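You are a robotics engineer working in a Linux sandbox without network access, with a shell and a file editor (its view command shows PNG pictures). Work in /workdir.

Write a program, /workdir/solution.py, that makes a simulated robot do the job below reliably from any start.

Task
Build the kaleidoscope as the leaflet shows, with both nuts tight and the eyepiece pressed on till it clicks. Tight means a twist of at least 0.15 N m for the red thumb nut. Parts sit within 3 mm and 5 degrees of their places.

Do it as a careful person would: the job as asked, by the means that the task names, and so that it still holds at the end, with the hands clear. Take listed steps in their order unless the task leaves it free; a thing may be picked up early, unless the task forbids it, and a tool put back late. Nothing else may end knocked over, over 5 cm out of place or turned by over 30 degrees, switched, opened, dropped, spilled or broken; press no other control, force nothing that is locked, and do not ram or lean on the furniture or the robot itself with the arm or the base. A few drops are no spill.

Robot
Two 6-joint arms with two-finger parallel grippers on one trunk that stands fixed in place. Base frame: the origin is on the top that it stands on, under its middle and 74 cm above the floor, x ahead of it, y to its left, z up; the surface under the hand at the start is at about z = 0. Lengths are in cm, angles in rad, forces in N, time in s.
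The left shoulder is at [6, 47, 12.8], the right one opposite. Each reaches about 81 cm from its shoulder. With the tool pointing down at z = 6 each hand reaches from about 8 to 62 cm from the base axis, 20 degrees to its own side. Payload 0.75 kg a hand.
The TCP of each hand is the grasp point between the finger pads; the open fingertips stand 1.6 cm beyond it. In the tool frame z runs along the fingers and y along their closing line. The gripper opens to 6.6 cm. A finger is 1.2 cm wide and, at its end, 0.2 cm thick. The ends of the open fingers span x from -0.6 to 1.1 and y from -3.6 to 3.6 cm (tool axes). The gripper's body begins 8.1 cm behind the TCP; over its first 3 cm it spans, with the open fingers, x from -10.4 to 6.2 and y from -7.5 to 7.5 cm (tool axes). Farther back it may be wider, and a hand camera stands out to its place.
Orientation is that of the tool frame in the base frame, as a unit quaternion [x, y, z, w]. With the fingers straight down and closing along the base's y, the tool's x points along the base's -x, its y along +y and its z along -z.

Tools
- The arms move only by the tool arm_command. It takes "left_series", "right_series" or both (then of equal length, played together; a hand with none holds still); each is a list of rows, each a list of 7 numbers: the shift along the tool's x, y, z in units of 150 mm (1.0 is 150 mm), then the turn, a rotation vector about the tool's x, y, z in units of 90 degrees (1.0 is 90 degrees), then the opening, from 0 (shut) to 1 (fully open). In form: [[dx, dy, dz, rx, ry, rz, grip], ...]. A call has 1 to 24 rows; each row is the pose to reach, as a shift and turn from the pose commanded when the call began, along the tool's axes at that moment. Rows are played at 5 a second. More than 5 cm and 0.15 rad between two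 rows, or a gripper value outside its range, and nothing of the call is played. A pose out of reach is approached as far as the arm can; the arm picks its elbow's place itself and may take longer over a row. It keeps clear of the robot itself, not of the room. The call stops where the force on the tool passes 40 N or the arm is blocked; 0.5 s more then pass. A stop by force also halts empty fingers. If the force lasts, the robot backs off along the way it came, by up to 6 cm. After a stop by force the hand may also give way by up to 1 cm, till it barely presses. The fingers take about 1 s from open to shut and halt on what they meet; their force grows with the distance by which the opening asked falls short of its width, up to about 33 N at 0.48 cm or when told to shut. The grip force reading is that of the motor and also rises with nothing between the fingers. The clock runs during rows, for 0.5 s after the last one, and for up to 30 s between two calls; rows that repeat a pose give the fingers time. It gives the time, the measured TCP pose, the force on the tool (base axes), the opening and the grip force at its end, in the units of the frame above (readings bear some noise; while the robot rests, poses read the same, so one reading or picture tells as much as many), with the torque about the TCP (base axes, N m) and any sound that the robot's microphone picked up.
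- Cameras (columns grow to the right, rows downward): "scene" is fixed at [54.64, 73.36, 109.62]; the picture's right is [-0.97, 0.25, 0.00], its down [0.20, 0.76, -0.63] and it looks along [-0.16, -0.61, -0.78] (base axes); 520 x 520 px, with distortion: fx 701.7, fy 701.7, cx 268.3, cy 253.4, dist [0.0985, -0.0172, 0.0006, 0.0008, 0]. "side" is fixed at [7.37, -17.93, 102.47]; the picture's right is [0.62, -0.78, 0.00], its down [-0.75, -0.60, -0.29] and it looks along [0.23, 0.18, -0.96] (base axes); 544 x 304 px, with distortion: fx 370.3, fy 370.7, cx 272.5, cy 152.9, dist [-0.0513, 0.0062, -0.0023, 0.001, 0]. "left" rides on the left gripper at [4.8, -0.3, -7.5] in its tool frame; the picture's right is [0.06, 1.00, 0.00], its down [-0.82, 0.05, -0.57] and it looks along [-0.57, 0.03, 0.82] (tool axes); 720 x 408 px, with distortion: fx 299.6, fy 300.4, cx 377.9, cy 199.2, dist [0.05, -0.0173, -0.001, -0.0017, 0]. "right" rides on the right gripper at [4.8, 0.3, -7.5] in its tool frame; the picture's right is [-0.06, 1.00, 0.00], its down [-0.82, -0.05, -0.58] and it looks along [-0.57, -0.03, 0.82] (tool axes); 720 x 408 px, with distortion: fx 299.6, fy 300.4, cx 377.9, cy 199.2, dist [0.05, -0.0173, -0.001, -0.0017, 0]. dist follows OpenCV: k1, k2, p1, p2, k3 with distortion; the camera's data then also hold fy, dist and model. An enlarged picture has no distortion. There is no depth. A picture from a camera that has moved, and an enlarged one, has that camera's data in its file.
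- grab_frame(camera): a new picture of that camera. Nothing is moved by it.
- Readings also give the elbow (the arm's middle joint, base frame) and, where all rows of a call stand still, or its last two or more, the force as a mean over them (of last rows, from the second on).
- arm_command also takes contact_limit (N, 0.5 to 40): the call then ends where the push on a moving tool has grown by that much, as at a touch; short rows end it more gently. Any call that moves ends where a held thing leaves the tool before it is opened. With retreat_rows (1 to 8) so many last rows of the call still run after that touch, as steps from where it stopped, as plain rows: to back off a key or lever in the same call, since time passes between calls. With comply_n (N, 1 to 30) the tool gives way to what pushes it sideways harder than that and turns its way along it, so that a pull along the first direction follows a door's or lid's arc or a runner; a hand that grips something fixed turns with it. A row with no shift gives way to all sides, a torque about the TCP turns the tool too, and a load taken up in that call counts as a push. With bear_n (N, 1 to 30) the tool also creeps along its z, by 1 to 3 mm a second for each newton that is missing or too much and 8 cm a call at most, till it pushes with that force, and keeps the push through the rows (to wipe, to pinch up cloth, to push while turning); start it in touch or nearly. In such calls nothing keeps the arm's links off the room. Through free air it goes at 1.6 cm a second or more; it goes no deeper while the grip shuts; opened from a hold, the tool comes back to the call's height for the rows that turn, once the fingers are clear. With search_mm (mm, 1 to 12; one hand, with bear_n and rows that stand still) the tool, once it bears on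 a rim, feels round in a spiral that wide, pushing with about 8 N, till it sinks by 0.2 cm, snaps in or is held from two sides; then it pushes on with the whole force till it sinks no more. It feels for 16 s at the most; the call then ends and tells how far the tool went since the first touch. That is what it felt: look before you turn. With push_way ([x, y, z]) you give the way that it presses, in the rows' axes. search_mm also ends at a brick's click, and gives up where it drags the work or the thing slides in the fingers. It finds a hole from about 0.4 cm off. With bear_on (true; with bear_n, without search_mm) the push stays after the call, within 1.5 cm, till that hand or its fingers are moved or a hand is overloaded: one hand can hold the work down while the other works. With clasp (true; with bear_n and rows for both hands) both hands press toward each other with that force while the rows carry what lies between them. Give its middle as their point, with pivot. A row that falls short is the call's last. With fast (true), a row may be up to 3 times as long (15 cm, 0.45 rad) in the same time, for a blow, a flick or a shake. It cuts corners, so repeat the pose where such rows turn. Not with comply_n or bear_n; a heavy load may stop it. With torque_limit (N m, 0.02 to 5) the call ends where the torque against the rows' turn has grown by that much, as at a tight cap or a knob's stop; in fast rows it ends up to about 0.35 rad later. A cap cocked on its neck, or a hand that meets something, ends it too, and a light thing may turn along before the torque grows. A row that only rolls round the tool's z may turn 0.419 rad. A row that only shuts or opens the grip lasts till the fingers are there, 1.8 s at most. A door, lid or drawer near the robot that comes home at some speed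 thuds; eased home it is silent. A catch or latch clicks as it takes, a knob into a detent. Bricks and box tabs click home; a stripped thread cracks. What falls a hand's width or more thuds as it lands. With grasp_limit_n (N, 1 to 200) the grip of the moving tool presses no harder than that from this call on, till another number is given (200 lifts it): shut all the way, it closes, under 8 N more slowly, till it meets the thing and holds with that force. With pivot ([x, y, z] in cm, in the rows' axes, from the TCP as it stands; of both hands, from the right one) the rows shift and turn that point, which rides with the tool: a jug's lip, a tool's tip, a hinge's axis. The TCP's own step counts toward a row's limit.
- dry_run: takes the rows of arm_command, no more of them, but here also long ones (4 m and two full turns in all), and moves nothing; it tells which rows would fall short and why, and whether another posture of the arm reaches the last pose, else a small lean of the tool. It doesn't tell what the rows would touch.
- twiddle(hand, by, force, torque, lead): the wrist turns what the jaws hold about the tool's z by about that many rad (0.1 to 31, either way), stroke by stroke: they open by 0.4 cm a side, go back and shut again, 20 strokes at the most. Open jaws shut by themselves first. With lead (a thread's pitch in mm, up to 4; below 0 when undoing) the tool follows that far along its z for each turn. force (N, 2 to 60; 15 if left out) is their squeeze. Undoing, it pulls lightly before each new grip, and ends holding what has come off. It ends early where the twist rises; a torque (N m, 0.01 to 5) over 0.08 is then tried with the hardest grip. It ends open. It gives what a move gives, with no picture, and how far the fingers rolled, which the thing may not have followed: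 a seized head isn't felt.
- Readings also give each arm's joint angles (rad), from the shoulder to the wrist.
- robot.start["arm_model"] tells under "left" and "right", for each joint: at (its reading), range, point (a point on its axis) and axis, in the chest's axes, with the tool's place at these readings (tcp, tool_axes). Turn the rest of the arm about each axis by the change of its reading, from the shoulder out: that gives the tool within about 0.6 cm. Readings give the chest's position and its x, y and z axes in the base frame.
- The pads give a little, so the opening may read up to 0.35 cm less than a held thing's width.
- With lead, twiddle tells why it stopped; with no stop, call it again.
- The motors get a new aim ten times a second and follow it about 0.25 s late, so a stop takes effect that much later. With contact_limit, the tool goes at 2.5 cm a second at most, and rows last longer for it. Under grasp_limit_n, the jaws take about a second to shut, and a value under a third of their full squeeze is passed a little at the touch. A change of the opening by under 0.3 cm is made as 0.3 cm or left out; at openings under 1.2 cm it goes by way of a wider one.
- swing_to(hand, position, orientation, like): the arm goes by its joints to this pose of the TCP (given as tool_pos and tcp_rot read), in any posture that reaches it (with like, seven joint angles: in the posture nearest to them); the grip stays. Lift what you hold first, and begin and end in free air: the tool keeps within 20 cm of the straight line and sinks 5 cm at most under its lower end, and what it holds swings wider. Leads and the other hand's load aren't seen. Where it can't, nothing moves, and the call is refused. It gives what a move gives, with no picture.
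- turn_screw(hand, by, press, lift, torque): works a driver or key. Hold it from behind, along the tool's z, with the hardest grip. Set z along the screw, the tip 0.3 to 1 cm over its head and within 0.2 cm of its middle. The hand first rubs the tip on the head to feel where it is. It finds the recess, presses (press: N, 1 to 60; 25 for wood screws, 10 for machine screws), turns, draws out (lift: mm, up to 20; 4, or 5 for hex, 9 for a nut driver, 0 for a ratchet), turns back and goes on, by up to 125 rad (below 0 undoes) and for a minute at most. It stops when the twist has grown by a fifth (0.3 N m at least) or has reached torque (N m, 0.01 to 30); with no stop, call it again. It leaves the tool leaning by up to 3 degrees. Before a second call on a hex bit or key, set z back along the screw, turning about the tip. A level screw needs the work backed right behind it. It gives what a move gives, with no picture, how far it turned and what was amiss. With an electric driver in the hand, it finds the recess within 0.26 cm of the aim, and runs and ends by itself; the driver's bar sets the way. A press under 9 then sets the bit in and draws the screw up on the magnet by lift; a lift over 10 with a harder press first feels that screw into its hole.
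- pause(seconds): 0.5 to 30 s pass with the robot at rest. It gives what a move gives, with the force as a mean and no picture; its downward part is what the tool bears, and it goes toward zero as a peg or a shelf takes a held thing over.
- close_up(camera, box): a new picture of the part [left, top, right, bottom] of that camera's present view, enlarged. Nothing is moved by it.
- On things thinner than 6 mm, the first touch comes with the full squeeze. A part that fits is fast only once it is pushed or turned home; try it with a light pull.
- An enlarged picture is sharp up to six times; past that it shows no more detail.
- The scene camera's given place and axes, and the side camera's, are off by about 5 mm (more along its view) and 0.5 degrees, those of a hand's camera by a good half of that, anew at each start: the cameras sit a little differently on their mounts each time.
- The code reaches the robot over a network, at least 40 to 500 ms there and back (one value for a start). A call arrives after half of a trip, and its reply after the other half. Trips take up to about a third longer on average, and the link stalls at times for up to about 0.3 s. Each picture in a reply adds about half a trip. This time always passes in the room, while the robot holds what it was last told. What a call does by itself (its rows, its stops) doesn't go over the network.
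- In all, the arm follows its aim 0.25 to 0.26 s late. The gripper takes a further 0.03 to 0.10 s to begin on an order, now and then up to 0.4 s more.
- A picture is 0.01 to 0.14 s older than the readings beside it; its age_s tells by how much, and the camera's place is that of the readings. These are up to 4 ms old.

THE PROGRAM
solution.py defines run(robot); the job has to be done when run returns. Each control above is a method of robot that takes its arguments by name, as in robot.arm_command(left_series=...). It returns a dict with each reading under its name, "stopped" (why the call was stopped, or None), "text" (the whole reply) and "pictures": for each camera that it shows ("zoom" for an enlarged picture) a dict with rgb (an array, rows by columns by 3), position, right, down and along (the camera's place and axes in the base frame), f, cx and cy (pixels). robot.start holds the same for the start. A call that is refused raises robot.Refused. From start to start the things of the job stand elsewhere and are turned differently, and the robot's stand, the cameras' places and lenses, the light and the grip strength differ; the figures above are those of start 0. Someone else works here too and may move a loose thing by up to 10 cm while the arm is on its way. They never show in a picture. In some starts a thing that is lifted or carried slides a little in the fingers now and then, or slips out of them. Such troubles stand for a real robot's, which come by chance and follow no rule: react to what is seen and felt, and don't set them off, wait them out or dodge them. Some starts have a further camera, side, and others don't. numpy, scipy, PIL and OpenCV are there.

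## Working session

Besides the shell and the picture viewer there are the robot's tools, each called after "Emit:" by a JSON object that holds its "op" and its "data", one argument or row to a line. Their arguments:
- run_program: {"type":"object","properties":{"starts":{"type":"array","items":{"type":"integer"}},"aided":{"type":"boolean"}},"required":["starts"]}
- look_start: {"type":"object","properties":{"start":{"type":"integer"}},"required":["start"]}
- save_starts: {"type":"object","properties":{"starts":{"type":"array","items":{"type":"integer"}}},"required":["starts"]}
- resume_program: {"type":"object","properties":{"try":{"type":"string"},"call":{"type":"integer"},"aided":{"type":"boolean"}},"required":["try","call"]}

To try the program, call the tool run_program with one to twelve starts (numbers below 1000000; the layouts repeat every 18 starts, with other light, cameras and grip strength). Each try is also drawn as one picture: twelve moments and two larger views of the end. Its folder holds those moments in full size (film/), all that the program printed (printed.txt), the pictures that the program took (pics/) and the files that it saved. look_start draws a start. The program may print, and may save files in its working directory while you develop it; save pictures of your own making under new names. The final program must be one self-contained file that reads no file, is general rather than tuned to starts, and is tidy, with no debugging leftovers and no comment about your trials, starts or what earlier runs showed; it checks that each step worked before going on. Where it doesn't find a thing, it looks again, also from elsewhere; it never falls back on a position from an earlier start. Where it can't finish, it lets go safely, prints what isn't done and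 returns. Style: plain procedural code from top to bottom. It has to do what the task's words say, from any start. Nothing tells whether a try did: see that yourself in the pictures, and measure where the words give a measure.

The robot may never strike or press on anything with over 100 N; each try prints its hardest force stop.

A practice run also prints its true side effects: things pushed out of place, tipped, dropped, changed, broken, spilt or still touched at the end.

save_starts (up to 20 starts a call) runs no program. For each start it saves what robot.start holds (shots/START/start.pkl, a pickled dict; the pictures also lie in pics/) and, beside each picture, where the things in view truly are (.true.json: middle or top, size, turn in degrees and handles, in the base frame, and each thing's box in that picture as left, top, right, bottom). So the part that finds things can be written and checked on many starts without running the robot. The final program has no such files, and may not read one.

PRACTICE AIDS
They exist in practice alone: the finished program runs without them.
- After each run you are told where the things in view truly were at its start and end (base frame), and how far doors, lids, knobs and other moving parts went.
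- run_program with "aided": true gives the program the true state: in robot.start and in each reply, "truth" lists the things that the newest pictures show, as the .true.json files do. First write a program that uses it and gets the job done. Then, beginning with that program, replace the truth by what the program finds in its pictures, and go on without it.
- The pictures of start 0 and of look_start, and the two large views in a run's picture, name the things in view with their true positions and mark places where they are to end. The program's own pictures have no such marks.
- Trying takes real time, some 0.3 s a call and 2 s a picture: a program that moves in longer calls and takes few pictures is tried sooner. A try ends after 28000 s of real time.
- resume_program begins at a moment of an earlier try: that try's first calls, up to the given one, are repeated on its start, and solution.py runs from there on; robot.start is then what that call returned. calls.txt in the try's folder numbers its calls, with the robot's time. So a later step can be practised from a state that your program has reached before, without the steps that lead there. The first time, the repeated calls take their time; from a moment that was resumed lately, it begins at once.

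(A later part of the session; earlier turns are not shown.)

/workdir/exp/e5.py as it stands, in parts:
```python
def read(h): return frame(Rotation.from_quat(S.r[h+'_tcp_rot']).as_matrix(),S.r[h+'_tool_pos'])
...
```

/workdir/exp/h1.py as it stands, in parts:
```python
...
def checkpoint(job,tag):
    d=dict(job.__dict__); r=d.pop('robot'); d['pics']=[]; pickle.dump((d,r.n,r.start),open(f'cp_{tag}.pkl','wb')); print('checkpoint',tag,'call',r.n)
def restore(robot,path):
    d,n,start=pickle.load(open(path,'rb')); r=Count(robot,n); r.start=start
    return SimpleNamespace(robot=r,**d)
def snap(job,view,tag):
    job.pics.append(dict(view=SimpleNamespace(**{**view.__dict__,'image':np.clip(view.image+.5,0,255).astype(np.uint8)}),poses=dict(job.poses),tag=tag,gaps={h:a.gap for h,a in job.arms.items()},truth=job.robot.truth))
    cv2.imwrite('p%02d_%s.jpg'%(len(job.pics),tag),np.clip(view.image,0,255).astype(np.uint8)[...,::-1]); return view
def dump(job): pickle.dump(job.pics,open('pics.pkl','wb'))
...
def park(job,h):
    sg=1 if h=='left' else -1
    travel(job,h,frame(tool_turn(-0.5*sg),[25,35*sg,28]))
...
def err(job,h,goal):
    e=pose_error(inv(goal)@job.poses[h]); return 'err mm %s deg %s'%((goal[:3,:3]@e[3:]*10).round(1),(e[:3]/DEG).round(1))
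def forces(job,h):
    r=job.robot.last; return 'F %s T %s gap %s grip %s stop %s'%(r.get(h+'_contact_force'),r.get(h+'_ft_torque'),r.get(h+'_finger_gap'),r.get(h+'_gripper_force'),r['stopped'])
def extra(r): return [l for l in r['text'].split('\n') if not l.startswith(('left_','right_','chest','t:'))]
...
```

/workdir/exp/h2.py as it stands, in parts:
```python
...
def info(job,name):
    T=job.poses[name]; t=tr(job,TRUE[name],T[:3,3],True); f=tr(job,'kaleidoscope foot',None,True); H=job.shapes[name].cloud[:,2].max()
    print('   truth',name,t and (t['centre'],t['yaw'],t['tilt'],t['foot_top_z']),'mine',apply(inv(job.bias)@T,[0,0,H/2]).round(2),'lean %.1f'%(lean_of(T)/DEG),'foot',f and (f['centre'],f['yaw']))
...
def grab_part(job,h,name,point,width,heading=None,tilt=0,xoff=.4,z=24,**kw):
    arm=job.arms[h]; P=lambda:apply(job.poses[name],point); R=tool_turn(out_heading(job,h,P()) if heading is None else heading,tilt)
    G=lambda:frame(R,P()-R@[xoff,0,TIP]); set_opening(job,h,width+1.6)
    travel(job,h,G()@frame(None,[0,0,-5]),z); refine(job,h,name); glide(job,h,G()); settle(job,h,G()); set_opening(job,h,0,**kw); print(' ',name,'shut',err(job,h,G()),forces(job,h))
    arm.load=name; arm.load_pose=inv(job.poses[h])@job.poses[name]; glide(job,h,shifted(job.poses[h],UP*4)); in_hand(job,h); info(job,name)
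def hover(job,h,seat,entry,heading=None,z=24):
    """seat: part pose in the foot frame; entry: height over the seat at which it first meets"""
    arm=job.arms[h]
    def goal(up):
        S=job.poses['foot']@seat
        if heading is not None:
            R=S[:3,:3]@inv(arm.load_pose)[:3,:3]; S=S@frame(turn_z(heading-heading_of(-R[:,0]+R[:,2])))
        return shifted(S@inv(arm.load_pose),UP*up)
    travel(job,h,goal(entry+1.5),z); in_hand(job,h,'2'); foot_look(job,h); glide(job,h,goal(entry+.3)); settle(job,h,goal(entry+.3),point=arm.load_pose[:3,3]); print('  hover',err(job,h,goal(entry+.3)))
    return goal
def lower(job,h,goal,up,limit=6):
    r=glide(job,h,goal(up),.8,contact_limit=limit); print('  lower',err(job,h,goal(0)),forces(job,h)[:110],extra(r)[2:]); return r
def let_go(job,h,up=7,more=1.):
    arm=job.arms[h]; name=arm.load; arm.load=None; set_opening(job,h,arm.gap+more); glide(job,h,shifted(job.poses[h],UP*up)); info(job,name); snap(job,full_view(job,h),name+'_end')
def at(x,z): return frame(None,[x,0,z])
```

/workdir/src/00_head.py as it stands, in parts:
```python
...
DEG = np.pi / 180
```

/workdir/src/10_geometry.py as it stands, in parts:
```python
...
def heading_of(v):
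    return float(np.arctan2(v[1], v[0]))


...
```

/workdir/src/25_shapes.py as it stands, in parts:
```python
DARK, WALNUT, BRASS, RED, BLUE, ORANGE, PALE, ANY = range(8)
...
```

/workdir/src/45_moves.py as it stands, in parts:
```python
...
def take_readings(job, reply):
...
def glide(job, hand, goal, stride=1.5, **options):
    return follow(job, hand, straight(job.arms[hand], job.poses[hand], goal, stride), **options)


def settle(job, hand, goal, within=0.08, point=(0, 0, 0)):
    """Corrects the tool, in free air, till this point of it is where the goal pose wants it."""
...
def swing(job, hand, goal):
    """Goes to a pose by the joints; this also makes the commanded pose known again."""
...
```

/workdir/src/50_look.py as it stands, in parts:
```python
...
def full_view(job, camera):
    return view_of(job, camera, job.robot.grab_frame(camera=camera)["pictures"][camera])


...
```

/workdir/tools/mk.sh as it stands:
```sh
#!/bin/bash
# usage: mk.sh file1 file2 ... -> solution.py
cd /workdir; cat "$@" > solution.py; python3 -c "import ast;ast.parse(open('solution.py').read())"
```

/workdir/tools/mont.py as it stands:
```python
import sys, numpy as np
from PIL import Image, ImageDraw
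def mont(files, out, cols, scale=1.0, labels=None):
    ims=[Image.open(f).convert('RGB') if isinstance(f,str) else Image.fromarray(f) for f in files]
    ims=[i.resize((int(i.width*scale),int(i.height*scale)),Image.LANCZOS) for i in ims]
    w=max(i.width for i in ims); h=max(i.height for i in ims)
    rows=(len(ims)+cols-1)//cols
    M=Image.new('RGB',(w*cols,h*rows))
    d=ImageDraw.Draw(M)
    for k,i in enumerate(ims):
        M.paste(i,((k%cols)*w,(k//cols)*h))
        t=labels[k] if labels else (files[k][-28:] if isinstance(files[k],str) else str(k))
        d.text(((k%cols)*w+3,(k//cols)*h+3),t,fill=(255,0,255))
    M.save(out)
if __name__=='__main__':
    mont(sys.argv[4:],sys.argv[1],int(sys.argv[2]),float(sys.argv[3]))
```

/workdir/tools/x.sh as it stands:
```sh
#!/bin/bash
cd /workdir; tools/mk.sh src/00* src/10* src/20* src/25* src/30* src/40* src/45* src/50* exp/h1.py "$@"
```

Emit:
{"op": "run_program", "data": {
  "starts": [11],
  "aided": true
}}

```text
start 11: the program ran to its end; ended at 212 s after 157 calls; force stops 0; side effects: scope orange wheel is still touched; picture: runs/012_start11/film.png
truly, at the start (base frame, cm): kaleidoscope foot middle [29.9, 0.5, 6.8], turned -88.0 degrees; round mirror middle [17.1, 11.9, 2.0], turned 17.0 degrees; black spacer middle [27.9, 29.1, 1.9], turned 65.0 degrees; blue glass wheel middle [29.2, 18.1, 2.0], turned 85.0 degrees; orange glass wheel middle [21.2, -25.2, 2.0], turned -61.0 degrees; wooden arm middle [41.3, -12.2, 1.7], turned -88.0 degrees; brass tube middle [45.8, -28.7, 6.4], turned -15.0 degrees; mirror prism middle [41.2, 8.8, 6.9], turned -88.0 degrees; red thumb nut middle [17.2, 1.3, 1.9], turned -165.0 degrees; red thumb nut middle [16.8, 17.5, 1.9], turned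 168.0 degrees; black eyepiece middle [43.0, 30.1, 2.2], turned -22.0 degrees; kaleidoscope board middle [41.4, 0.8, 1.6], turned -88.0 degrees; kaleidoscope leaflet middle [56.1, 1.2, 14.3], turned -88.0 degrees; blue glass block middle [30.8, 37.7, 1.1], turned -100.0 degrees; white glass block middle [39.8, 38.3, 1.1], turned -105.0 degrees; blue glass block middle [22.5, 37.8, 1.1], turned 75.0 degrees
truly, at the end (base frame, cm): kaleidoscope foot middle [29.9, 0.5, 6.8], turned -88.0 degrees; round mirror middle [29.9, 0.2, 3.9], turned -5.0 degrees; black spacer middle [29.8, 4.4, 4.5], turned 55.0 degrees; blue glass wheel middle [26.9, 11.9, 4.0], turned 72.0 degrees; orange glass wheel middle [29.4, 4.1, 11.3], turned -40.0 degrees; wooden arm middle [41.3, -12.2, 1.7], turned -88.0 degrees; brass tube middle [45.8, -28.7, 6.4], turned -15.0 degrees; mirror prism middle [41.2, 8.8, 6.9], turned -88.0 degrees; red thumb nut middle [17.2, 1.3, 1.9], turned -165.0 degrees; red thumb nut middle [16.8, 17.5, 1.9], turned 168.0 degrees; black eyepiece middle [43.0, 30.1, 2.2], turned -22.0 degrees; kaleidoscope board middle [41.4, 0.8, 1.6], turned -88.0 degrees; kaleidoscope leaflet middle [56.1, 1.2, 14.3], turned -88.0 degrees; blue glass block middle [22.5, 37.8, 1.1], turned 75.0 degrees; blue glass block middle [30.8, 37.7, 1.1], turned -100.0 degrees; green glass block middle [22.2, 49.3, 1.1], turned -15.0 degrees
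] sd [0.003 0.004 0.052 0.007 0.007 0.009]
  foot look [ 0.87 55.5 ] [ 0.12 -0.13  0.13] [ 0.02  0.   -0.02] sd [0.009 0.006 0.008]
  hover err mm [-3.9  2.6 12. ] deg [-0.4 -0.6 -1.9]
  lower err mm [-5.5  4.5 18.2] deg [-0.2 -0.3 -3.3] F [0.5, -2.0, 0.6] T [0.09, 0.06, 0.0] gap 3.62 grip 32.8 stop stopped in row 2 (left hand): the force on the  []
   truth mirror ([29.9, 0.2, 3.9], -5.0, 0, [2.9, 4.8]) mine [29.33  0.78  5.57] lean 0.6 foot ([29.9, 0.5, 6.8], -88.0)
checkpoint mirror call 90
  blue wheel refine [ 0.79 18.65] [-0.21  0.01 -0.06]
  blue wheel shut err mm [-5.7  2.4  8.9] deg [-0.  -1.1 -2.1] F [1.0, -1.5, 2.5] T [0.11, 0.01, 0.02] gap 1.86 grip 32.8 stop None
  blue wheel in hand [ 0.87 18.71] [-0.2  0.4  0.3] [ 0.03 -0.28 -0.01] sd [0.002 0.002 0.052 0.004 0.004 0.007]
   truth blue wheel ([28.2, 18.2, 6.8], 87.0, 0, [5.7, 7.8]) mine [27.98 18.23  6.75] lean 0.2 foot ([29.9, 0.5, 6.8], -88.0)
  blue wheel in hand [ 0.84 18.69] [-0. -0. -0.] [-0. -0.  0.] sd [0.002 0.002 0.052 0.004 0.005 0.007]
  foot look [0.85 5.1 ] [ 0.05 -0.15  0.77] [ 0.03 -0.09  0.12] sd [0.136 0.094 0.077]
  hover err mm [-0.9  2.5  3.8] deg [-0.  -0.3 -1.9]
  lower err mm [-3.2  6.3 48.7] deg [-0.1  0.7 -3.3] F [-0.8, 2.7, -2.6] T [-0.07, -0.05, 0.02] gap 1.86 grip 33.1 stop stopped in row 3 (left hand): the force on  []
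   truth blue wheel ([28.7, 6.1, 9.0], 59.0, 64, [1.3, 16.7]) mine [29.27  5.21 11.28] lean 0.3 foot ([29.9, 0.5, 6.8], -88.0)
checkpoint blue call 125
  orange wheel refine [ 0.8  18.69] [0.16 0.03 0.03]
  orange wheel shut err mm [-0.2 -0.  -0.1] deg [-0.1  0.1 -0.1] F [-0.4, -1.6, 0.9] T [0.15, 0.02, 0.02] gap 1.92 grip 32.8 stop None
  orange wheel in hand [ 0.82 18.96] [0.2 0.3 0.1] [ 0.    0.02 -0.06] sd [0.002 0.002 0.052 0.003 0.004 0.006]
   truth orange wheel ([21.1, -25.2, 5.8], -61.0, 0, [4.8, 6.9]) mine [ 21.26 -25.24   5.93] lean 0.9 foot ([29.9, 0.5, 6.8], -88.0)
  orange wheel in hand [ 0.83 18.9 ] [ 0.1 -0.5 -0. ] [-0.01 -0.   -0.01] sd [0.002 0.002 0.052 0.003 0.005 0.006]
  foot look [0.83 3.93] [ 0.    0.02 -0.41] [-0.    0.06  0.  ] sd [0.4   0.072 0.099]
  hover err mm [-1.7 -1.1 -4.6] deg [ 0.1  0.7 -0.2]
  lower err mm [-2.5 -3.2 28. ] deg [ 0.1  1.1 -0.2] F [2.6, 6.3, 6.0] T [-0.17, -0.03, -0.01] gap 1.92 grip 33.0 stop stopped in row 2 (right hand): the force on  []
   truth orange wheel ([29.2, 3.4, 10.1], -35.0, 78, [3.4, 16.8]) mine [29.42  4.23 11.22] lean 1.4 foot ([29.9, 0.5, 6.8], -88.0)
checkpoint orange call 157
```

```bash
cd /workdir; cat runs/012_start11/printed.txt | head -32
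```

```text
mount left 0.9014644317652408 [ 0.     0.004 -0.004  0.137  0.211  0.72 ]
mount right 0.8793359613800018 [ 0.003 -0.006  0.005 -0.228  0.04   0.309]
misfits [1.6 1.  1.4 1.  1.3 0.7 1.2 1.1 1.1 1.5 0.8 0.9]
foot [-0.     0.    -0.006  0.275  0.06   0.   ]
left [ 1.62 -0.33 -0.06 -4.4  -0.29  0.2  -0.03  0.02  0.  ] [-0.03 -0.03 -0.01] [ 0.14 -0.19 -0.01] [ 0.01  0.11 -0.09]
right [ 0.28 -0.08 -0.79 -1.22  0.04 -3.08 -0.13  0.13 -0.02] [ 0.05 -0.02 -0.05] [-0.24  0.12  0.02] [-0.01 -0.11 -0.04]
checkpoint cal call 33
  spacer refine [ 0.77 10.79] [-0.2   0.08 -0.15]
  spacer shut err mm [-0.7  0.2 -0.4] deg [0.2 0.  0.2] F [0.5, -1.4, -0.3] T [-0.02, -0.09, -0.02] gap 1.64 grip 32.9 stop None
  spacer in hand [ 0.87 10.75] [-0.  -0.3 -0.1] [ 0.07 -0.03 -0.17] sd [0.006 0.006 0.052 0.008 0.012 0.026]
   truth spacer ([27.8, 29.2, 5.8], 65.0, 0, [4.9, 6.7]) mine [27.56 29.27  5.83] lean 0.2 foot ([29.9, 0.5, 6.8], -88.0)
  spacer in hand [ 0.83 10.82] [ 0.2 -0.1  0. ] [-0.01 -0.    0.19] sd [0.006 0.005 0.052 0.008 0.012 0.027]
  foot look [ 0.86 45.66] [-0.02 -0.1  -0.12] [-0.05  0.01  0.02] sd [0.01  0.006 0.017]
  hover err mm [-0.  -0.4  1.2] deg [-0.1 -0.1 -0.2]
  lower err mm [-0.6  0.8 67. ] deg [-0.1  0.1 -0. ] F [-2.3, 4.7, -1.5] T [-0.11, -0.05, 0.02] gap 1.64 grip 33.0 stop stopped in row 3 (left hand): the force on  []
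   truth spacer ([29.8, 4.4, 4.5], 55.0, 0, [3.6, 5.4]) mine [29.71  4.65 11.13] lean 0.1 foot ([29.9, 0.5, 6.8], -88.0)
checkpoint spacer call 57
  mirror refine [ 0.86 25.65] [-0.11 -0.07  0.03]
  mirror shut err mm [-0.3  0.3  1.2] deg [ 0.  -0.  -0.1] F [-1.1, 2.6, 1.7] T [-0.1, 0.01, -0.02] gap 3.64 grip 32.6 stop None
  mirror in hand [ 0.89 25.33] [ 0.2 -0.2 -0. ] [ 0.04 -0.02  0.01] sd [0.003 0.004 0.052 0.007 0.007 0.009]
   truth mirror ([17.2, 12.1, 5.9], 17.0, 1, [4.9, 6.8]) mine [17.   12.02  5.88] lean 0.4 foot ([29.9, 0.5, 6.8], -88.0)
  mirror in hand [ 0.87 25.58] [0.1 0.2 0. ] [ 0.   -0.    0.01] sd [0.003 0.004 0.052 0.007 0.007 0.009]
  foot look [ 0.87 55.5 ] [ 0.12 -0.13  0.13] [ 0.02  0.   -0.02] sd [0.009 0.006 0.008]
  hover err mm [-3.9  2.6 12. ] deg [-0.4 -0.6 -1.9]
  lower err mm [-5.5  4.5 18.2] deg [-0.2 -0.3 -3.3] F [0.5, -2.0, 0.6] T [0.09, 0.06, 0.0] gap 3.62 grip 32.8 stop stopped in row 2 (left hand): the force on the  []
   truth mirror ([29.9, 0.2, 3.9], -5.0, 0, [2.9, 4.8]) mine [29.33  0.78  5.57] lean 0.6 foot ([29.9, 0.5, 6.8], -88.0)
checkpoint mirror call 90
  blue wheel refine [ 0.79 18.65] [-0.21  0.01 -0.06]
  blue wheel shut err mm [-5.7  2.4  8.9] deg [-0.  -1.1 -2.1] F [1.0, -1.5, 2.5] T [0.11, 0.01, 0.02] gap 1.86 grip 32.8 stop None
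  blue wheel in hand [ 0.87 18.71] [-0.2  0.4  0.3] [ 0.03 -0.28 -0.01] sd [0.002 0.002 0.052 0.004 0.004 0.007]
   truth blue wheel ([28.2, 18.2, 6.8], 87.0, 0, [5.7, 7.8]) mine [27.98 18.23  6.75] lean 0.2 foot ([29.9, 0.5, 6.8], -88.0)
  blue wheel in hand [ 0.84 18.69] [-0. -0. -0.] [-0. -0.  0.] sd [0.002 0.002 0.052 0.004 0.005 0.007]
```

```bash
cd /workdir; ls runs/012_start11/*.jpg | sed 's/.*\///' | tr '\n' ' '; ./py -c "
from dev import *
f=sorted(glob.glob('runs/012_start11/p*.jpg'))
mont([f[i] for i in (3,4,8,9,11,13,14,18,19)],'view/m1.png',3,0.66)"; sed -n 72,86p runs/012_start11/calls.txt | tr '\n' ';'
```

```text
p01_spacer.jpg p02_spacer_held.jpg p03_spacer_held2.jpg p04_foot.jpg p05_spacer_end.jpg p06_mirror.jpg p07_mirror_held.jpg p08_mirror_held2.jpg p09_foot.jpg p10_mirror_end.jpg p11_blue wheel.jpg p12_blue wheel_held.jpg p13_blue wheel_held2.jpg p14_foot.jpg p15_blue wheel_end.jpg p16_orange wheel.jpg p17_orange wheel_held.jpg p18_orange wheel_held2.jpg p19_foot.jpg p20_orange wheel_end.jpg 72 112.3 s grab_frame;73 112.5 s grab_frame;74 114.8 s arm_command;75 118.7 s arm_command;76 120.9 s arm_command;77 121.0 s close_up;78 121.2 s grab_frame;79 122.8 s arm_command;80 124.2 s arm_command;81 125.6 s arm_command;82 126.6 s arm_command;83 127.7 s arm_command;84 128.7 s arm_command;85 129.9 s arm_command;86 131.0 s arm_command;
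```

View /workdir/view/m1.png

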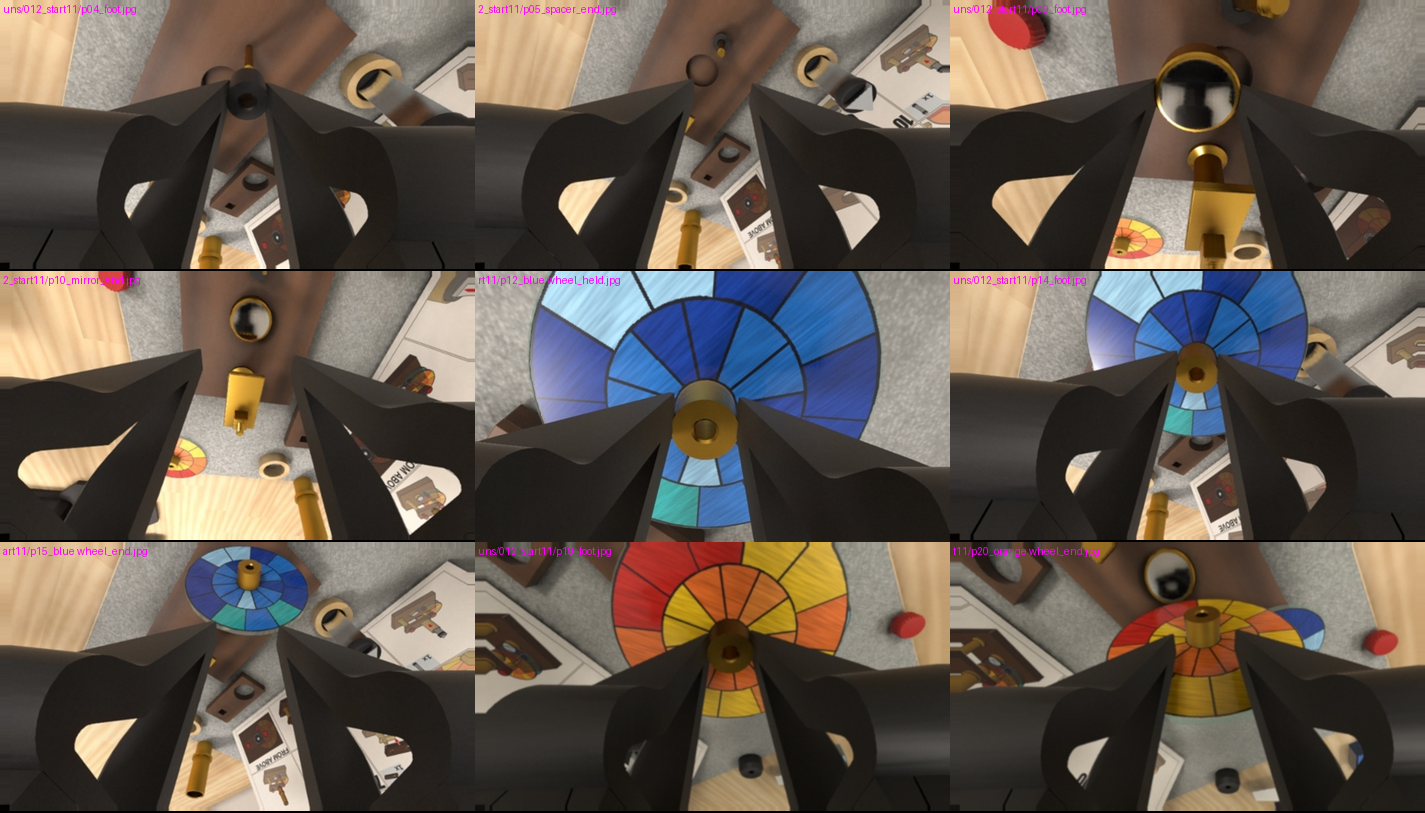

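```bash
cd /workdir; python3 - <<'E'
s=open('exp/h2.py').read()
s=s.replace("glide(job,h,goal(entry+.3)); settle(job,h,goal(entry+.3),point=arm.load_pose[:3,3]); print('  hover',err(job,h,goal(entry+.3)))",
"glide(job,h,goal(entry+.3)); e=err(job,h,goal(entry+.3)); n=job.robot.n; settle(job,h,goal(entry+.3),point=arm.load_pose[:3,3]); print('  hover',e,job.robot.n-n,err(job,h,goal(entry+.3)),(arm.drift/DEG).round(2),forces(job,h)[:40])")
a=s.index('def lower'); b=s.index('def let_go')
s=s[:a]+'''def lower(job,h,goal,*ups):
    for up in ups:
        r=glide(job,h,goal(up),.8); print('  lower',up,err(job,h,goal(up)),forces(job,h)[:70],extra(r)[2:])
        if job.poses[h][2,3]-goal(up)[2,3]>.45: return False
    return True
'''+s[b:]
open('exp/h2.py','w').write(s)
E
cat > exp/e9.py <<'E'
def run(robot):
    job=restore(robot,'/workdir/runs/012_start11/cp_cal.pkl'); fh=heading_of(job.poses['foot'][:3,0])
    h='left'
    grab_part(job,h,'spacer',[0,0,.7],1.8); g=hover(job,h,at(-4.02,2.52),6.74,-1.0); lower(job,h,g,6.1,4,2,0,-.3); let_go(job,h); checkpoint(job,'spacer')
    grab_part(job,h,'mirror',[0,0,1.0],3.8); g=hover(job,h,at(.2,1.9),.62,fh); lower(job,h,g,.2,-.3); let_go(job,h,9,.6); checkpoint(job,'mirror')
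    grab_part(job,h,'blue wheel',[0,0,.8],2); g=hover(job,h,at(-4.02,4.32),4.94,-1.0); lower(job,h,g,4.3,2,0,-.3); let_go(job,h); park(job,h); checkpoint(job,'blue')
    h='right'
    grab_part(job,h,'orange wheel',[0,0,.8],2); g=hover(job,h,at(-4.02,6.32),2.94,1.0); lower(job,h,g,2.3,1,0,-.3); let_go(job,h); park(job,h); checkpoint(job,'orange')
    dump(job)
E
tools/x.sh exp/h2.py exp/e9.py
```

```text
(no output)
```

Emit:
{"op": "resume_program", "data": {
  "try": "012_start11",
  "call": 33,
  "aided": true
}}

```text
start 11: the program ran to its end; ended at 213 s after 118 calls; force stops 0; side effects: none; picture: runs/013_start11/film.png
truly, at the start (base frame, cm): kaleidoscope foot middle [29.9, 0.5, 6.8], turned -88.0 degrees; round mirror middle [17.1, 11.9, 2.0], turned 17.0 degrees; black spacer middle [27.9, 29.1, 1.9], turned 65.0 degrees; blue glass wheel middle [29.2, 18.1, 2.0], turned 85.0 degrees; orange glass wheel middle [21.2, -25.2, 2.0], turned -61.0 degrees; wooden arm middle [41.3, -12.2, 1.7], turned -88.0 degrees; brass tube middle [45.8, -28.7, 6.4], turned -15.0 degrees; mirror prism middle [41.2, 8.8, 6.9], turned -88.0 degrees; red thumb nut middle [17.2, 1.3, 1.9], turned -165.0 degrees; red thumb nut middle [16.8, 17.5, 1.9], turned 168.0 degrees; black eyepiece middle [43.0, 30.1, 2.2], turned -22.0 degrees; kaleidoscope board middle [41.4, 0.8, 1.6], turned -88.0 degrees; kaleidoscope leaflet middle [56.1, 1.2, 14.3], turned -88.0 degrees; blue glass block middle [30.8, 37.7, 1.1], turned -100.0 degrees; white glass block middle [39.8, 38.3, 1.1], turned -105.0 degrees; blue glass block middle [22.5, 37.8, 1.1], turned 75.0 degrees
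truly, at the end (base frame, cm): kaleidoscope foot middle [29.9, 0.5, 6.8], turned -88.0 degrees; round mirror middle [30.0, 0.2, 3.9], turned -6.0 degrees; black spacer middle [29.8, 4.5, 4.5], turned 51.0 degrees; blue glass wheel middle [29.8, 4.5, 6.4], turned 78.0 degrees; orange glass wheel middle [29.9, 4.5, 8.4], turned -58.0 degrees; wooden arm middle [41.3, -12.2, 1.7], turned -88.0 degrees; brass tube middle [45.8, -28.7, 6.4], turned -15.0 degrees; mirror prism middle [41.2, 8.8, 6.9], turned -88.0 degrees; red thumb nut middle [17.2, 1.3, 1.9], turned -165.0 degrees; red thumb nut middle [16.8, 17.5, 1.9], turned 168.0 degrees; black eyepiece middle [43.0, 30.1, 2.2], turned -22.0 degrees; blue glass block middle [30.8, 37.7, 1.1], turned -100.0 degrees; green glass block middle [22.2, 49.3, 1.1], turned -15.0 degrees; blue glass block middle [30.6, 48.5, 1.1], turned -30.0 degrees; white glass block middle [39.8, 38.3, 1.1], turned -105.0 degrees; blue glass block middle [38.9, 48.2, 1.1], turned -80.0 degrees
1 -0.06]
  blue wheel shut err mm [-0.   0.1  0.5] deg [ 0.   0.2 -0.1] F [1.9, -0.7, 1.2] T [-0.1, -0.1, 0.01] gap 1.88 grip 32.6 stop None
  blue wheel in hand [ 0.87 18.35] [-0.6  0.1 -0. ] [ 0.04  0.02 -0.03] sd [0.002 0.002 0.052 0.004 0.004 0.006]
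   truth blue wheel ([29.1, 18.3, 5.7], 85.0, 0, [4.7, 6.8]) mine [28.9  18.34  5.67] lean 1.0 foot ([29.9, 0.5, 6.8], -88.0)
  blue wheel in hand [ 0.85 18.41] [ 0.1 -1.   0. ] [-0.01 -0.   -0.04] sd [0.002 0.002 0.052 0.004 0.004 0.006]
  foot look [0.88 5.54] [-0.02  0.05 -0.54] [-0.01  0.06 -0.05] sd [0.119 0.095 0.069]
  hover err mm [-0.6  0.7 -1.1] deg [-0.1  0.2  0. ] 4 err mm [ 0.3 -0.3 -0.8] deg [-0.1 -0.1  0. ] [0.04 0.04 0.09 0.11 0.04 0.1 ] F [0.2, -1.7, 0.5] T [0.13, 0.06, 0.0] g
  lower 4.3 err mm [-0.6 -1.3  5. ] deg [ 0.  -0.3  0.1] F [-0.4, 0.0, 12.2] T [0.27, 0.18, -0.01] gap 1.88 grip 33.3 stop None []
   truth blue wheel ([29.8, 4.5, 6.4], 78.0, 0, [5.4, 7.4]) mine [29.81  4.45 11.06] lean 0.5 foot ([29.9, 0.5, 6.8], -88.0)
checkpoint blue call 118
  orange wheel refine [ 0.83 18.94] [0.15 0.01 0.02]
  orange wheel shut err mm [ 0.3  0.5 -0. ] deg [-0. -0. -0.] F [0.9, 1.8, 0.5] T [-0.14, -0.03, 0.01] gap 1.92 grip 32.7 stop None
  orange wheel in hand [ 0.85 19.31] [ 0.1 -0.2  0. ] [-0.03  0.01 -0.04] sd [0.002 0.002 0.052 0.003 0.004 0.006]
   truth orange wheel ([21.2, -25.2, 5.9], -61.0, 0, [4.9, 6.9]) mine [ 21.32 -25.24   5.97] lean 0.7 foot ([29.9, 0.5, 6.8], -88.0)
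  orange wheel in hand [ 0.81 19.32] [-0. -0. -0.] [ 0.  0. -0.] sd [0.002 0.002 0.052 0.004 0.005 0.006]
  foot look [0.82 3.63] [ 0.   -0.01  0.26] [-0.    0.02  0.  ] sd [0.4   0.072 0.099]
  hover err mm [ 0.4 -0.6 -3.4] deg [0.1 0.5 0.1] 5 err mm [ 0.1 -0.3 -2.6] deg [0.1 0.2 0. ] [-0.02  0.35 -0.29 -0.05  0.07  0.04] F [4.3, 10.4, 0.3] T [-0.16, 0.03, -0.02
  lower 2.3 err mm [-0.1 -1.1  0.9] deg [0.  0.  0.1] F [5.6, 9.8, -0.5] T [-0.11, 0.01, -0.02] gap 1.92 grip 33.2 stop None []
  lower 1 err mm [-0.4 -1.4 -1.3] deg [0.1 0.4 0. ] F [5.6, 11.7, 0.0] T [-0.17, 0.04, -0.02] gap 1.92 grip 33.2 stop None []
  lower 0 err mm [-0.3 -1.4  0.1] deg [ 0.   0.3 -0. ] F [4.3, 10.1, 1.7] T [-0.19, 0.01, 0.0] gap 1.92 grip 33.0 stop None []
  lower -0.3 err mm [-0.4 -1.5  3.1] deg [-0.1  0.1 -0. ] F [0.2, -2.6, 3.7] T [-0.13, 0.0, -0.01] gap 1.92 grip 33.2 stop None []
   truth orange wheel ([29.9, 4.5, 8.4], -58.0, 0, [7.4, 9.4]) mine [29.81  4.45  8.28] lean 0.3 foot ([29.9, 0.5, 6.8], -88.0)
checkpoint orange call 151
```

```bash
cd /workdir; cat runs/013_start11/printed.txt | grep -E "hover|lower|truth|checkp" | head -26
```

```text
   truth spacer ([27.8, 29.2, 5.8], 65.0, 1, [4.8, 6.7]) mine [27.56 29.3   5.81] lean 0.5 foot ([29.9, 0.5, 6.8], -88.0)
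  hover err mm [-0.2 -0.5 -1. ] deg [0.  0.2 0.1] 0 err mm [-0.2 -0.5 -1. ] deg [0.  0.2 0.1] [-0.07 -0.05  0.    0.12 -0.04 -0.18] F [5.1, -8.3, 0.7] T [0.12, 0.01, -0.04]
  lower 6.1 err mm [-0.1 -0.6  4.6] deg [-0.1 -0.5  0.2] F [0.1, -0.1, 5.6] T [0.04, 0.04, 0.01] gap 1.64 grip 33.3 stop None []
   truth spacer ([29.8, 4.5, 4.5], 51.0, 0, [3.6, 5.4]) mine [29.75  4.5  10.99] lean 0.5 foot ([29.9, 0.5, 6.8], -88.0)
checkpoint spacer call 56
   truth mirror ([17.1, 12.1, 5.8], 16.0, 0, [4.8, 6.7]) mine [16.99 11.96  5.78] lean 0.2 foot ([29.9, 0.5, 6.8], -88.0)
  hover err mm [-1.  -0.7  3.1] deg [-0.  -0.3 -0. ] 3 err mm [-0.6 -0.2 -0.9] deg [-0.1 -0.   0.2] [-0.01 -0.02  0.12  0.09 -0.09  0.15] F [2.5, -5.6, -1.8] T [-0.01, 0.09, 0.03
  lower 0.2 err mm [-0.8 -0.5  2.9] deg [ 0.1 -0.  -0.1] F [-0.8, 0.4, 5.3] T [-0.01, 0.01, -0.02] gap 3.62 grip 32.6 stop None []
  lower -0.3 err mm [-0.8 -0.4  2.3] deg [-0.  -0.1 -0.1] F [-0.4, -1.3, 12.5] T [0.19, 0.02, 0.0] gap 3.62 grip 32.8 stop None []
   truth mirror ([30.0, 0.2, 3.9], -6.0, 0, [2.9, 4.8]) mine [29.82  0.3   3.78] lean 0.4 foot ([29.9, 0.5, 6.8], -88.0)
checkpoint mirror call 86
   truth blue wheel ([29.1, 18.3, 5.7], 85.0, 0, [4.7, 6.8]) mine [28.9  18.34  5.67] lean 1.0 foot ([29.9, 0.5, 6.8], -88.0)
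  hover err mm [-0.6  0.7 -1.1] deg [-0.1  0.2  0. ] 4 err mm [ 0.3 -0.3 -0.8] deg [-0.1 -0.1  0. ] [0.04 0.04 0.09 0.11 0.04 0.1 ] F [0.2, -1.7, 0.5] T [0.13, 0.06, 0.0] g
  lower 4.3 err mm [-0.6 -1.3  5. ] deg [ 0.  -0.3  0.1] F [-0.4, 0.0, 12.2] T [0.27, 0.18, -0.01] gap 1.88 grip 33.3 stop None []
   truth blue wheel ([29.8, 4.5, 6.4], 78.0, 0, [5.4, 7.4]) mine [29.81  4.45 11.06] lean 0.5 foot ([29.9, 0.5, 6.8], -88.0)
checkpoint blue call 118
   truth orange wheel ([21.2, -25.2, 5.9], -61.0, 0, [4.9, 6.9]) mine [ 21.32 -25.24   5.97] lean 0.7 foot ([29.9, 0.5, 6.8], -88.0)
  hover err mm [ 0.4 -0.6 -3.4] deg [0.1 0.5 0.1] 5 err mm [ 0.1 -0.3 -2.6] deg [0.1 0.2 0. ] [-0.02  0.35 -0.29 -0.05  0.07  0.04] F [4.3, 10.4, 0.3] T [-0.16, 0.03, -0.02
  lower 2.3 err mm [-0.1 -1.1  0.9] deg [0.  0.  0.1] F [5.6, 9.8, -0.5] T [-0.11, 0.01, -0.02] gap 1.92 grip 33.2 stop None []
  lower 1 err mm [-0.4 -1.4 -1.3] deg [0.1 0.4 0. ] F [5.6, 11.7, 0.0] T [-0.17, 0.04, -0.02] gap 1.92 grip 33.2 stop None []
  lower 0 err mm [-0.3 -1.4  0.1] deg [ 0.   0.3 -0. ] F [4.3, 10.1, 1.7] T [-0.19, 0.01, 0.0] gap 1.92 grip 33.0 stop None []
  lower -0.3 err mm [-0.4 -1.5  3.1] deg [-0.1  0.1 -0. ] F [0.2, -2.6, 3.7] T [-0.13, 0.0, -0.01] gap 1.92 grip 33.2 stop None []
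   truth orange wheel ([29.9, 4.5, 8.4], -58.0, 0, [7.4, 9.4]) mine [29.81  4.45  8.28] lean 0.3 foot ([29.9, 0.5, 6.8], -88.0)
checkpoint orange call 151
```

```bash
cd /workdir
cat > exp/e10.py <<'E'
def resync(job,h):
    arm=job.arms[h]; G=job.poses[h]; swing(job,h,G)
def twist(job,h,**kw):
    r=take_readings(job,job.robot.twiddle(hand=h,**kw)); print('  twiddle',kw,r['t'],job.poses[h][:3,3].round(2),round(heading_of(-job.poses[h][:3,0]),2),forces(job,h)[:75],extra(r)); return r
def run(robot):
    job=restore(robot,'/workdir/runs/013_start11/cp_orange.pkl'); fh=heading_of(job.poses['foot'][:3,0])
    h='left'; arm=job.arms[h]
    grab_part(job,h,'axle nut',[0,0,.65],2.4,xoff=0.0); g=hover(job,h,at(-4.02,8.32),.94,-1.0); checkpoint(job,'nut_hover')
    print(arm.load_pose[:3,3]); lower(job,h,g,.7,.4); info(job,'axle nut')
    for k in range(4):
        r=twist(job,h,by=12,lead=1.0,force=20,torque=0.2); info(job,'axle nut'); snap(job,full_view(job,h),'tw')
    dump(job)
E
tools/x.sh exp/h2.py exp/e10.py
```

```text
(no output)
```

Emit:
{"op": "resume_program", "data": {
  "try": "013_start11",
  "call": 151,
  "aided": true
}}

```text
start 11: the program ran to its end; ended at 314 s after 45 calls; force stops 6, the hardest at 50 N; side effects: none; picture: runs/014_start11/film.png
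truly, at the start (base frame, cm): kaleidoscope foot middle [29.9, 0.5, 6.8], turned -88.0 degrees; round mirror middle [17.1, 11.9, 2.0], turned 17.0 degrees; black spacer middle [27.9, 29.1, 1.9], turned 65.0 degrees; blue glass wheel middle [29.2, 18.1, 2.0], turned 85.0 degrees; orange glass wheel middle [21.2, -25.2, 2.0], turned -61.0 degrees; wooden arm middle [41.3, -12.2, 1.7], turned -88.0 degrees; brass tube middle [45.8, -28.7, 6.4], turned -15.0 degrees; mirror prism middle [41.2, 8.8, 6.9], turned -88.0 degrees; red thumb nut middle [17.2, 1.3, 1.9], turned -165.0 degrees; red thumb nut middle [16.8, 17.5, 1.9], turned 168.0 degrees; black eyepiece middle [43.0, 30.1, 2.2], turned -22.0 degrees; kaleidoscope board middle [41.4, 0.8, 1.6], turned -88.0 degrees; kaleidoscope leaflet middle [56.1, 1.2, 14.3], turned -88.0 degrees; blue glass block middle [30.8, 37.7, 1.1], turned -100.0 degrees; white glass block middle [39.8, 38.3, 1.1], turned -105.0 degrees; blue glass block middle [22.5, 37.8, 1.1], turned 75.0 degrees
truly, at the end (base frame, cm): kaleidoscope foot middle [30.0, 0.6, 6.8], turned -88.0 degrees; round mirror middle [30.1, 0.3, 3.9], turned -9.0 degrees; black spacer middle [29.9, 4.6, 4.5], turned 51.0 degrees; blue glass wheel middle [29.5, 3.0, 9.2], turned 19.0 degrees; orange glass wheel middle [29.5, 13.0, 3.8], turned -66.0 degrees; wooden arm middle [41.3, -12.2, 1.7], turned -88.0 degrees; brass tube middle [45.8, -28.7, 6.4], turned -15.0 degrees; mirror prism middle [41.2, 8.8, 6.9], turned -88.0 degrees; red thumb nut middle [45.2, 3.0, 1.9], turned -78.0 degrees; red thumb nut middle [16.8, 17.5, 1.9], turned 168.0 degrees; black eyepiece middle [43.0, 30.1, 2.2], turned -22.0 degrees; kaleidoscope board middle [41.4,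 0.8, 1.6], turned -88.0 degrees; kaleidoscope leaflet middle [56.1, 1.2, 14.3], turned -88.0 degrees; blue glass block middle [30.8, 37.7, 1.1], turned -100.0 degrees; blue glass block middle [22.5, 37.8, 1.1], turned 75.0 degrees; white glass block middle [39.8, 38.3, 1.1], turned -105.0 degrees
0.2 -18.4   0. ] [-0.18 -0.01 -0.89] sd [0.011 0.017 0.052 0.024 0.015 0.021]
  foot look [ 0.55 15.79] [-0.06  0.03  0.09] [-0.09 -0.03  0.12] sd [0.041 0.02  0.049]
  hover err mm [ 1.1 -3.3 37.9] deg [ 0.6 -4.7  0.4] 5 err mm [ 0.7 -3.6 38. ] deg [ 0.3 -5.   0.3] [-0.18 -1.5  -0.96  0.1   0.18 -0.16] F [4.6, -8.4, 7.2] T [0.11, -0.02, -0.03
checkpoint nut_hover call 177
[-0.1765396   0.00314741  1.32299561]
  lower 0.7 err mm [ 0.7 -3.5 43.4] deg [ 0.3 -5.4  0.3] F [3.3, -7.0, 6.8] T [0.14, 0.01, -0.05] gap 2.28 grip 33.3 stop stopp ['stopped in row 7 (left hand): the force on the tool passed its limit at 42 N (the readings are from after the stop); the commanded pose is now the measured one']
   truth axle nut ([30.1, 4.1, 15.1], -144.0, 26, [13.7, 16.4]) mine [29.91  4.31 15.31] lean 5.6 foot ([29.9, 0.5, 6.8], -88.0)
  twiddle {'by': 12, 'lead': 1.0, 'force': 20, 'torque': 0.2} 277.4 [29.16  4.16 15.64] 2.94 F [2.3, -4.9, 2.7] T [0.0, 0.03, -0.01] gap 0.44 grip 20.3 stop the grip sh ['stops so far: 6, the hardest at 50 N', 'fingers rolled: 2.793', 'strokes: 2', 'stopped: the grip shut on nothing']
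   truth axle nut ([45.2, 3.0, 1.9], -78.0, 0, [1.0, 2.8]) mine [29.1   4.49 15.16] lean 28.7 foot ([30.0, 0.6, 6.8], -88.0)
  twiddle {'by': 12, 'lead': 1.0, 'force': 20, 'torque': 0.2} 307.8 [28.28  3.55 15.81] -1.95 F [-1.7, 1.8, -0.3] T [-0.03, 0.01, -0.04] gap 0.0 grip 25.8 stop the grip  ['stops so far: 6, the hardest at 50 N', 'fingers rolled: 0.017', 'strokes: 1', 'stopped: the grip shut on nothing']
   truth axle nut ([45.2, 3.0, 1.9], -78.0, 0, [1.0, 2.8]) mine [28.16  3.98 15.37] lean 15.5 foot ([30.0, 0.6, 6.8], -88.0)
  twiddle {'by': 12, 'lead': 1.0, 'force': 20, 'torque': 0.2} 310.5 [28.3   3.55 15.82] -1.95 F [-1.3, 2.5, -0.6] T [-0.06, 0.03, 0.04] gap 0.0 grip 25.7 stop the jaws a ['stops so far: 6, the hardest at 50 N', 'fingers rolled: 0.0', 'strokes: 0', 'stopped: the jaws are shut, and hold nothing']
   truth axle nut ([45.2, 3.0, 1.9], -78.0, 0, [1.0, 2.8]) mine [28.18  3.98 15.37] lean 15.5 foot ([30.0, 0.6, 6.8], -88.0)
  twiddle {'by': 12, 'lead': 1.0, 'force': 20, 'torque': 0.2} 313.2 [28.31  3.55 15.81] -1.95 F [-1.0, 1.3, -1.2] T [-0.08, 0.02, 0.0] gap 0.0 grip 26.1 stop the jaws ar ['stops so far: 6, the hardest at 50 N', 'fingers rolled: 0.0', 'strokes: 0', 'stopped: the jaws are shut, and hold nothing']
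   truth axle nut ([45.2, 3.0, 1.9], -78.0, 0, [1.0, 2.8]) mine [28.19  3.98 15.36] lean 15.5 foot ([30.0, 0.6, 6.8], -88.0)
```

```bash
cd /workdir; cat runs/014_start11/printed.txt | head -12
```

```text
  axle nut refine [ 0.8  13.47] [-0.07 -0.03  0.02]
  axle nut shut err mm [-1.   0.1 -0.7] deg [-0.   0.2  0.1] F [0.5, -1.4, -0.1] T [-0.12, 0.03, -0.01] gap 2.3 grip 33.2 stop None
  axle nut in hand [ 0.73 13.24] [-0.3  0.3  0. ] [ 0.04 -0.08  0.07] sd [0.008 0.008 0.052 0.011 0.016 0.02 ]
   truth axle nut ([17.1, 1.4, 5.6], -165.0, 1, [4.7, 6.5]) mine [17.04  1.37  5.56] lean 1.0 foot ([29.9, 0.5, 6.8], -88.0)
  axle nut in hand [ 0.64 12.84] [ -0.2 -18.4   0. ] [-0.18 -0.01 -0.89] sd [0.011 0.017 0.052 0.024 0.015 0.021]
  foot look [ 0.55 15.79] [-0.06  0.03  0.09] [-0.09 -0.03  0.12] sd [0.041 0.02  0.049]
  hover err mm [ 1.1 -3.3 37.9] deg [ 0.6 -4.7  0.4] 5 err mm [ 0.7 -3.6 38. ] deg [ 0.3 -5.   0.3] [-0.18 -1.5  -0.96  0.1   0.18 -0.16] F [4.6, -8.4, 7.2] T [0.11, -0.02, -0.03
checkpoint nut_hover call 177
[-0.1765396   0.00314741  1.32299561]
  lower 0.7 err mm [ 0.7 -3.5 43.4] deg [ 0.3 -5.4  0.3] F [3.3, -7.0, 6.8] T [0.14, 0.01, -0.05] gap 2.28 grip 33.3 stop stopp ['stopped in row 7 (left hand): the force on the tool passed its limit at 42 N (the readings are from after the stop); the commanded pose is now the measured one']
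   truth axle nut ([30.1, 4.1, 15.1], -144.0, 26, [13.7, 16.4]) mine [29.91  4.31 15.31] lean 5.6 foot ([29.9, 0.5, 6.8], -88.0)
  twiddle {'by': 12, 'lead': 1.0, 'force': 20, 'torque': 0.2} 277.4 [29.16  4.16 15.64] 2.94 F [2.3, -4.9, 2.7] T [0.0, 0.03, -0.01] gap 0.44 grip 20.3 stop the grip sh ['stops so far: 6, the hardest at 50 N', 'fingers rolled: 2.793', 'strokes: 2', 'stopped: the grip shut on nothing']
```

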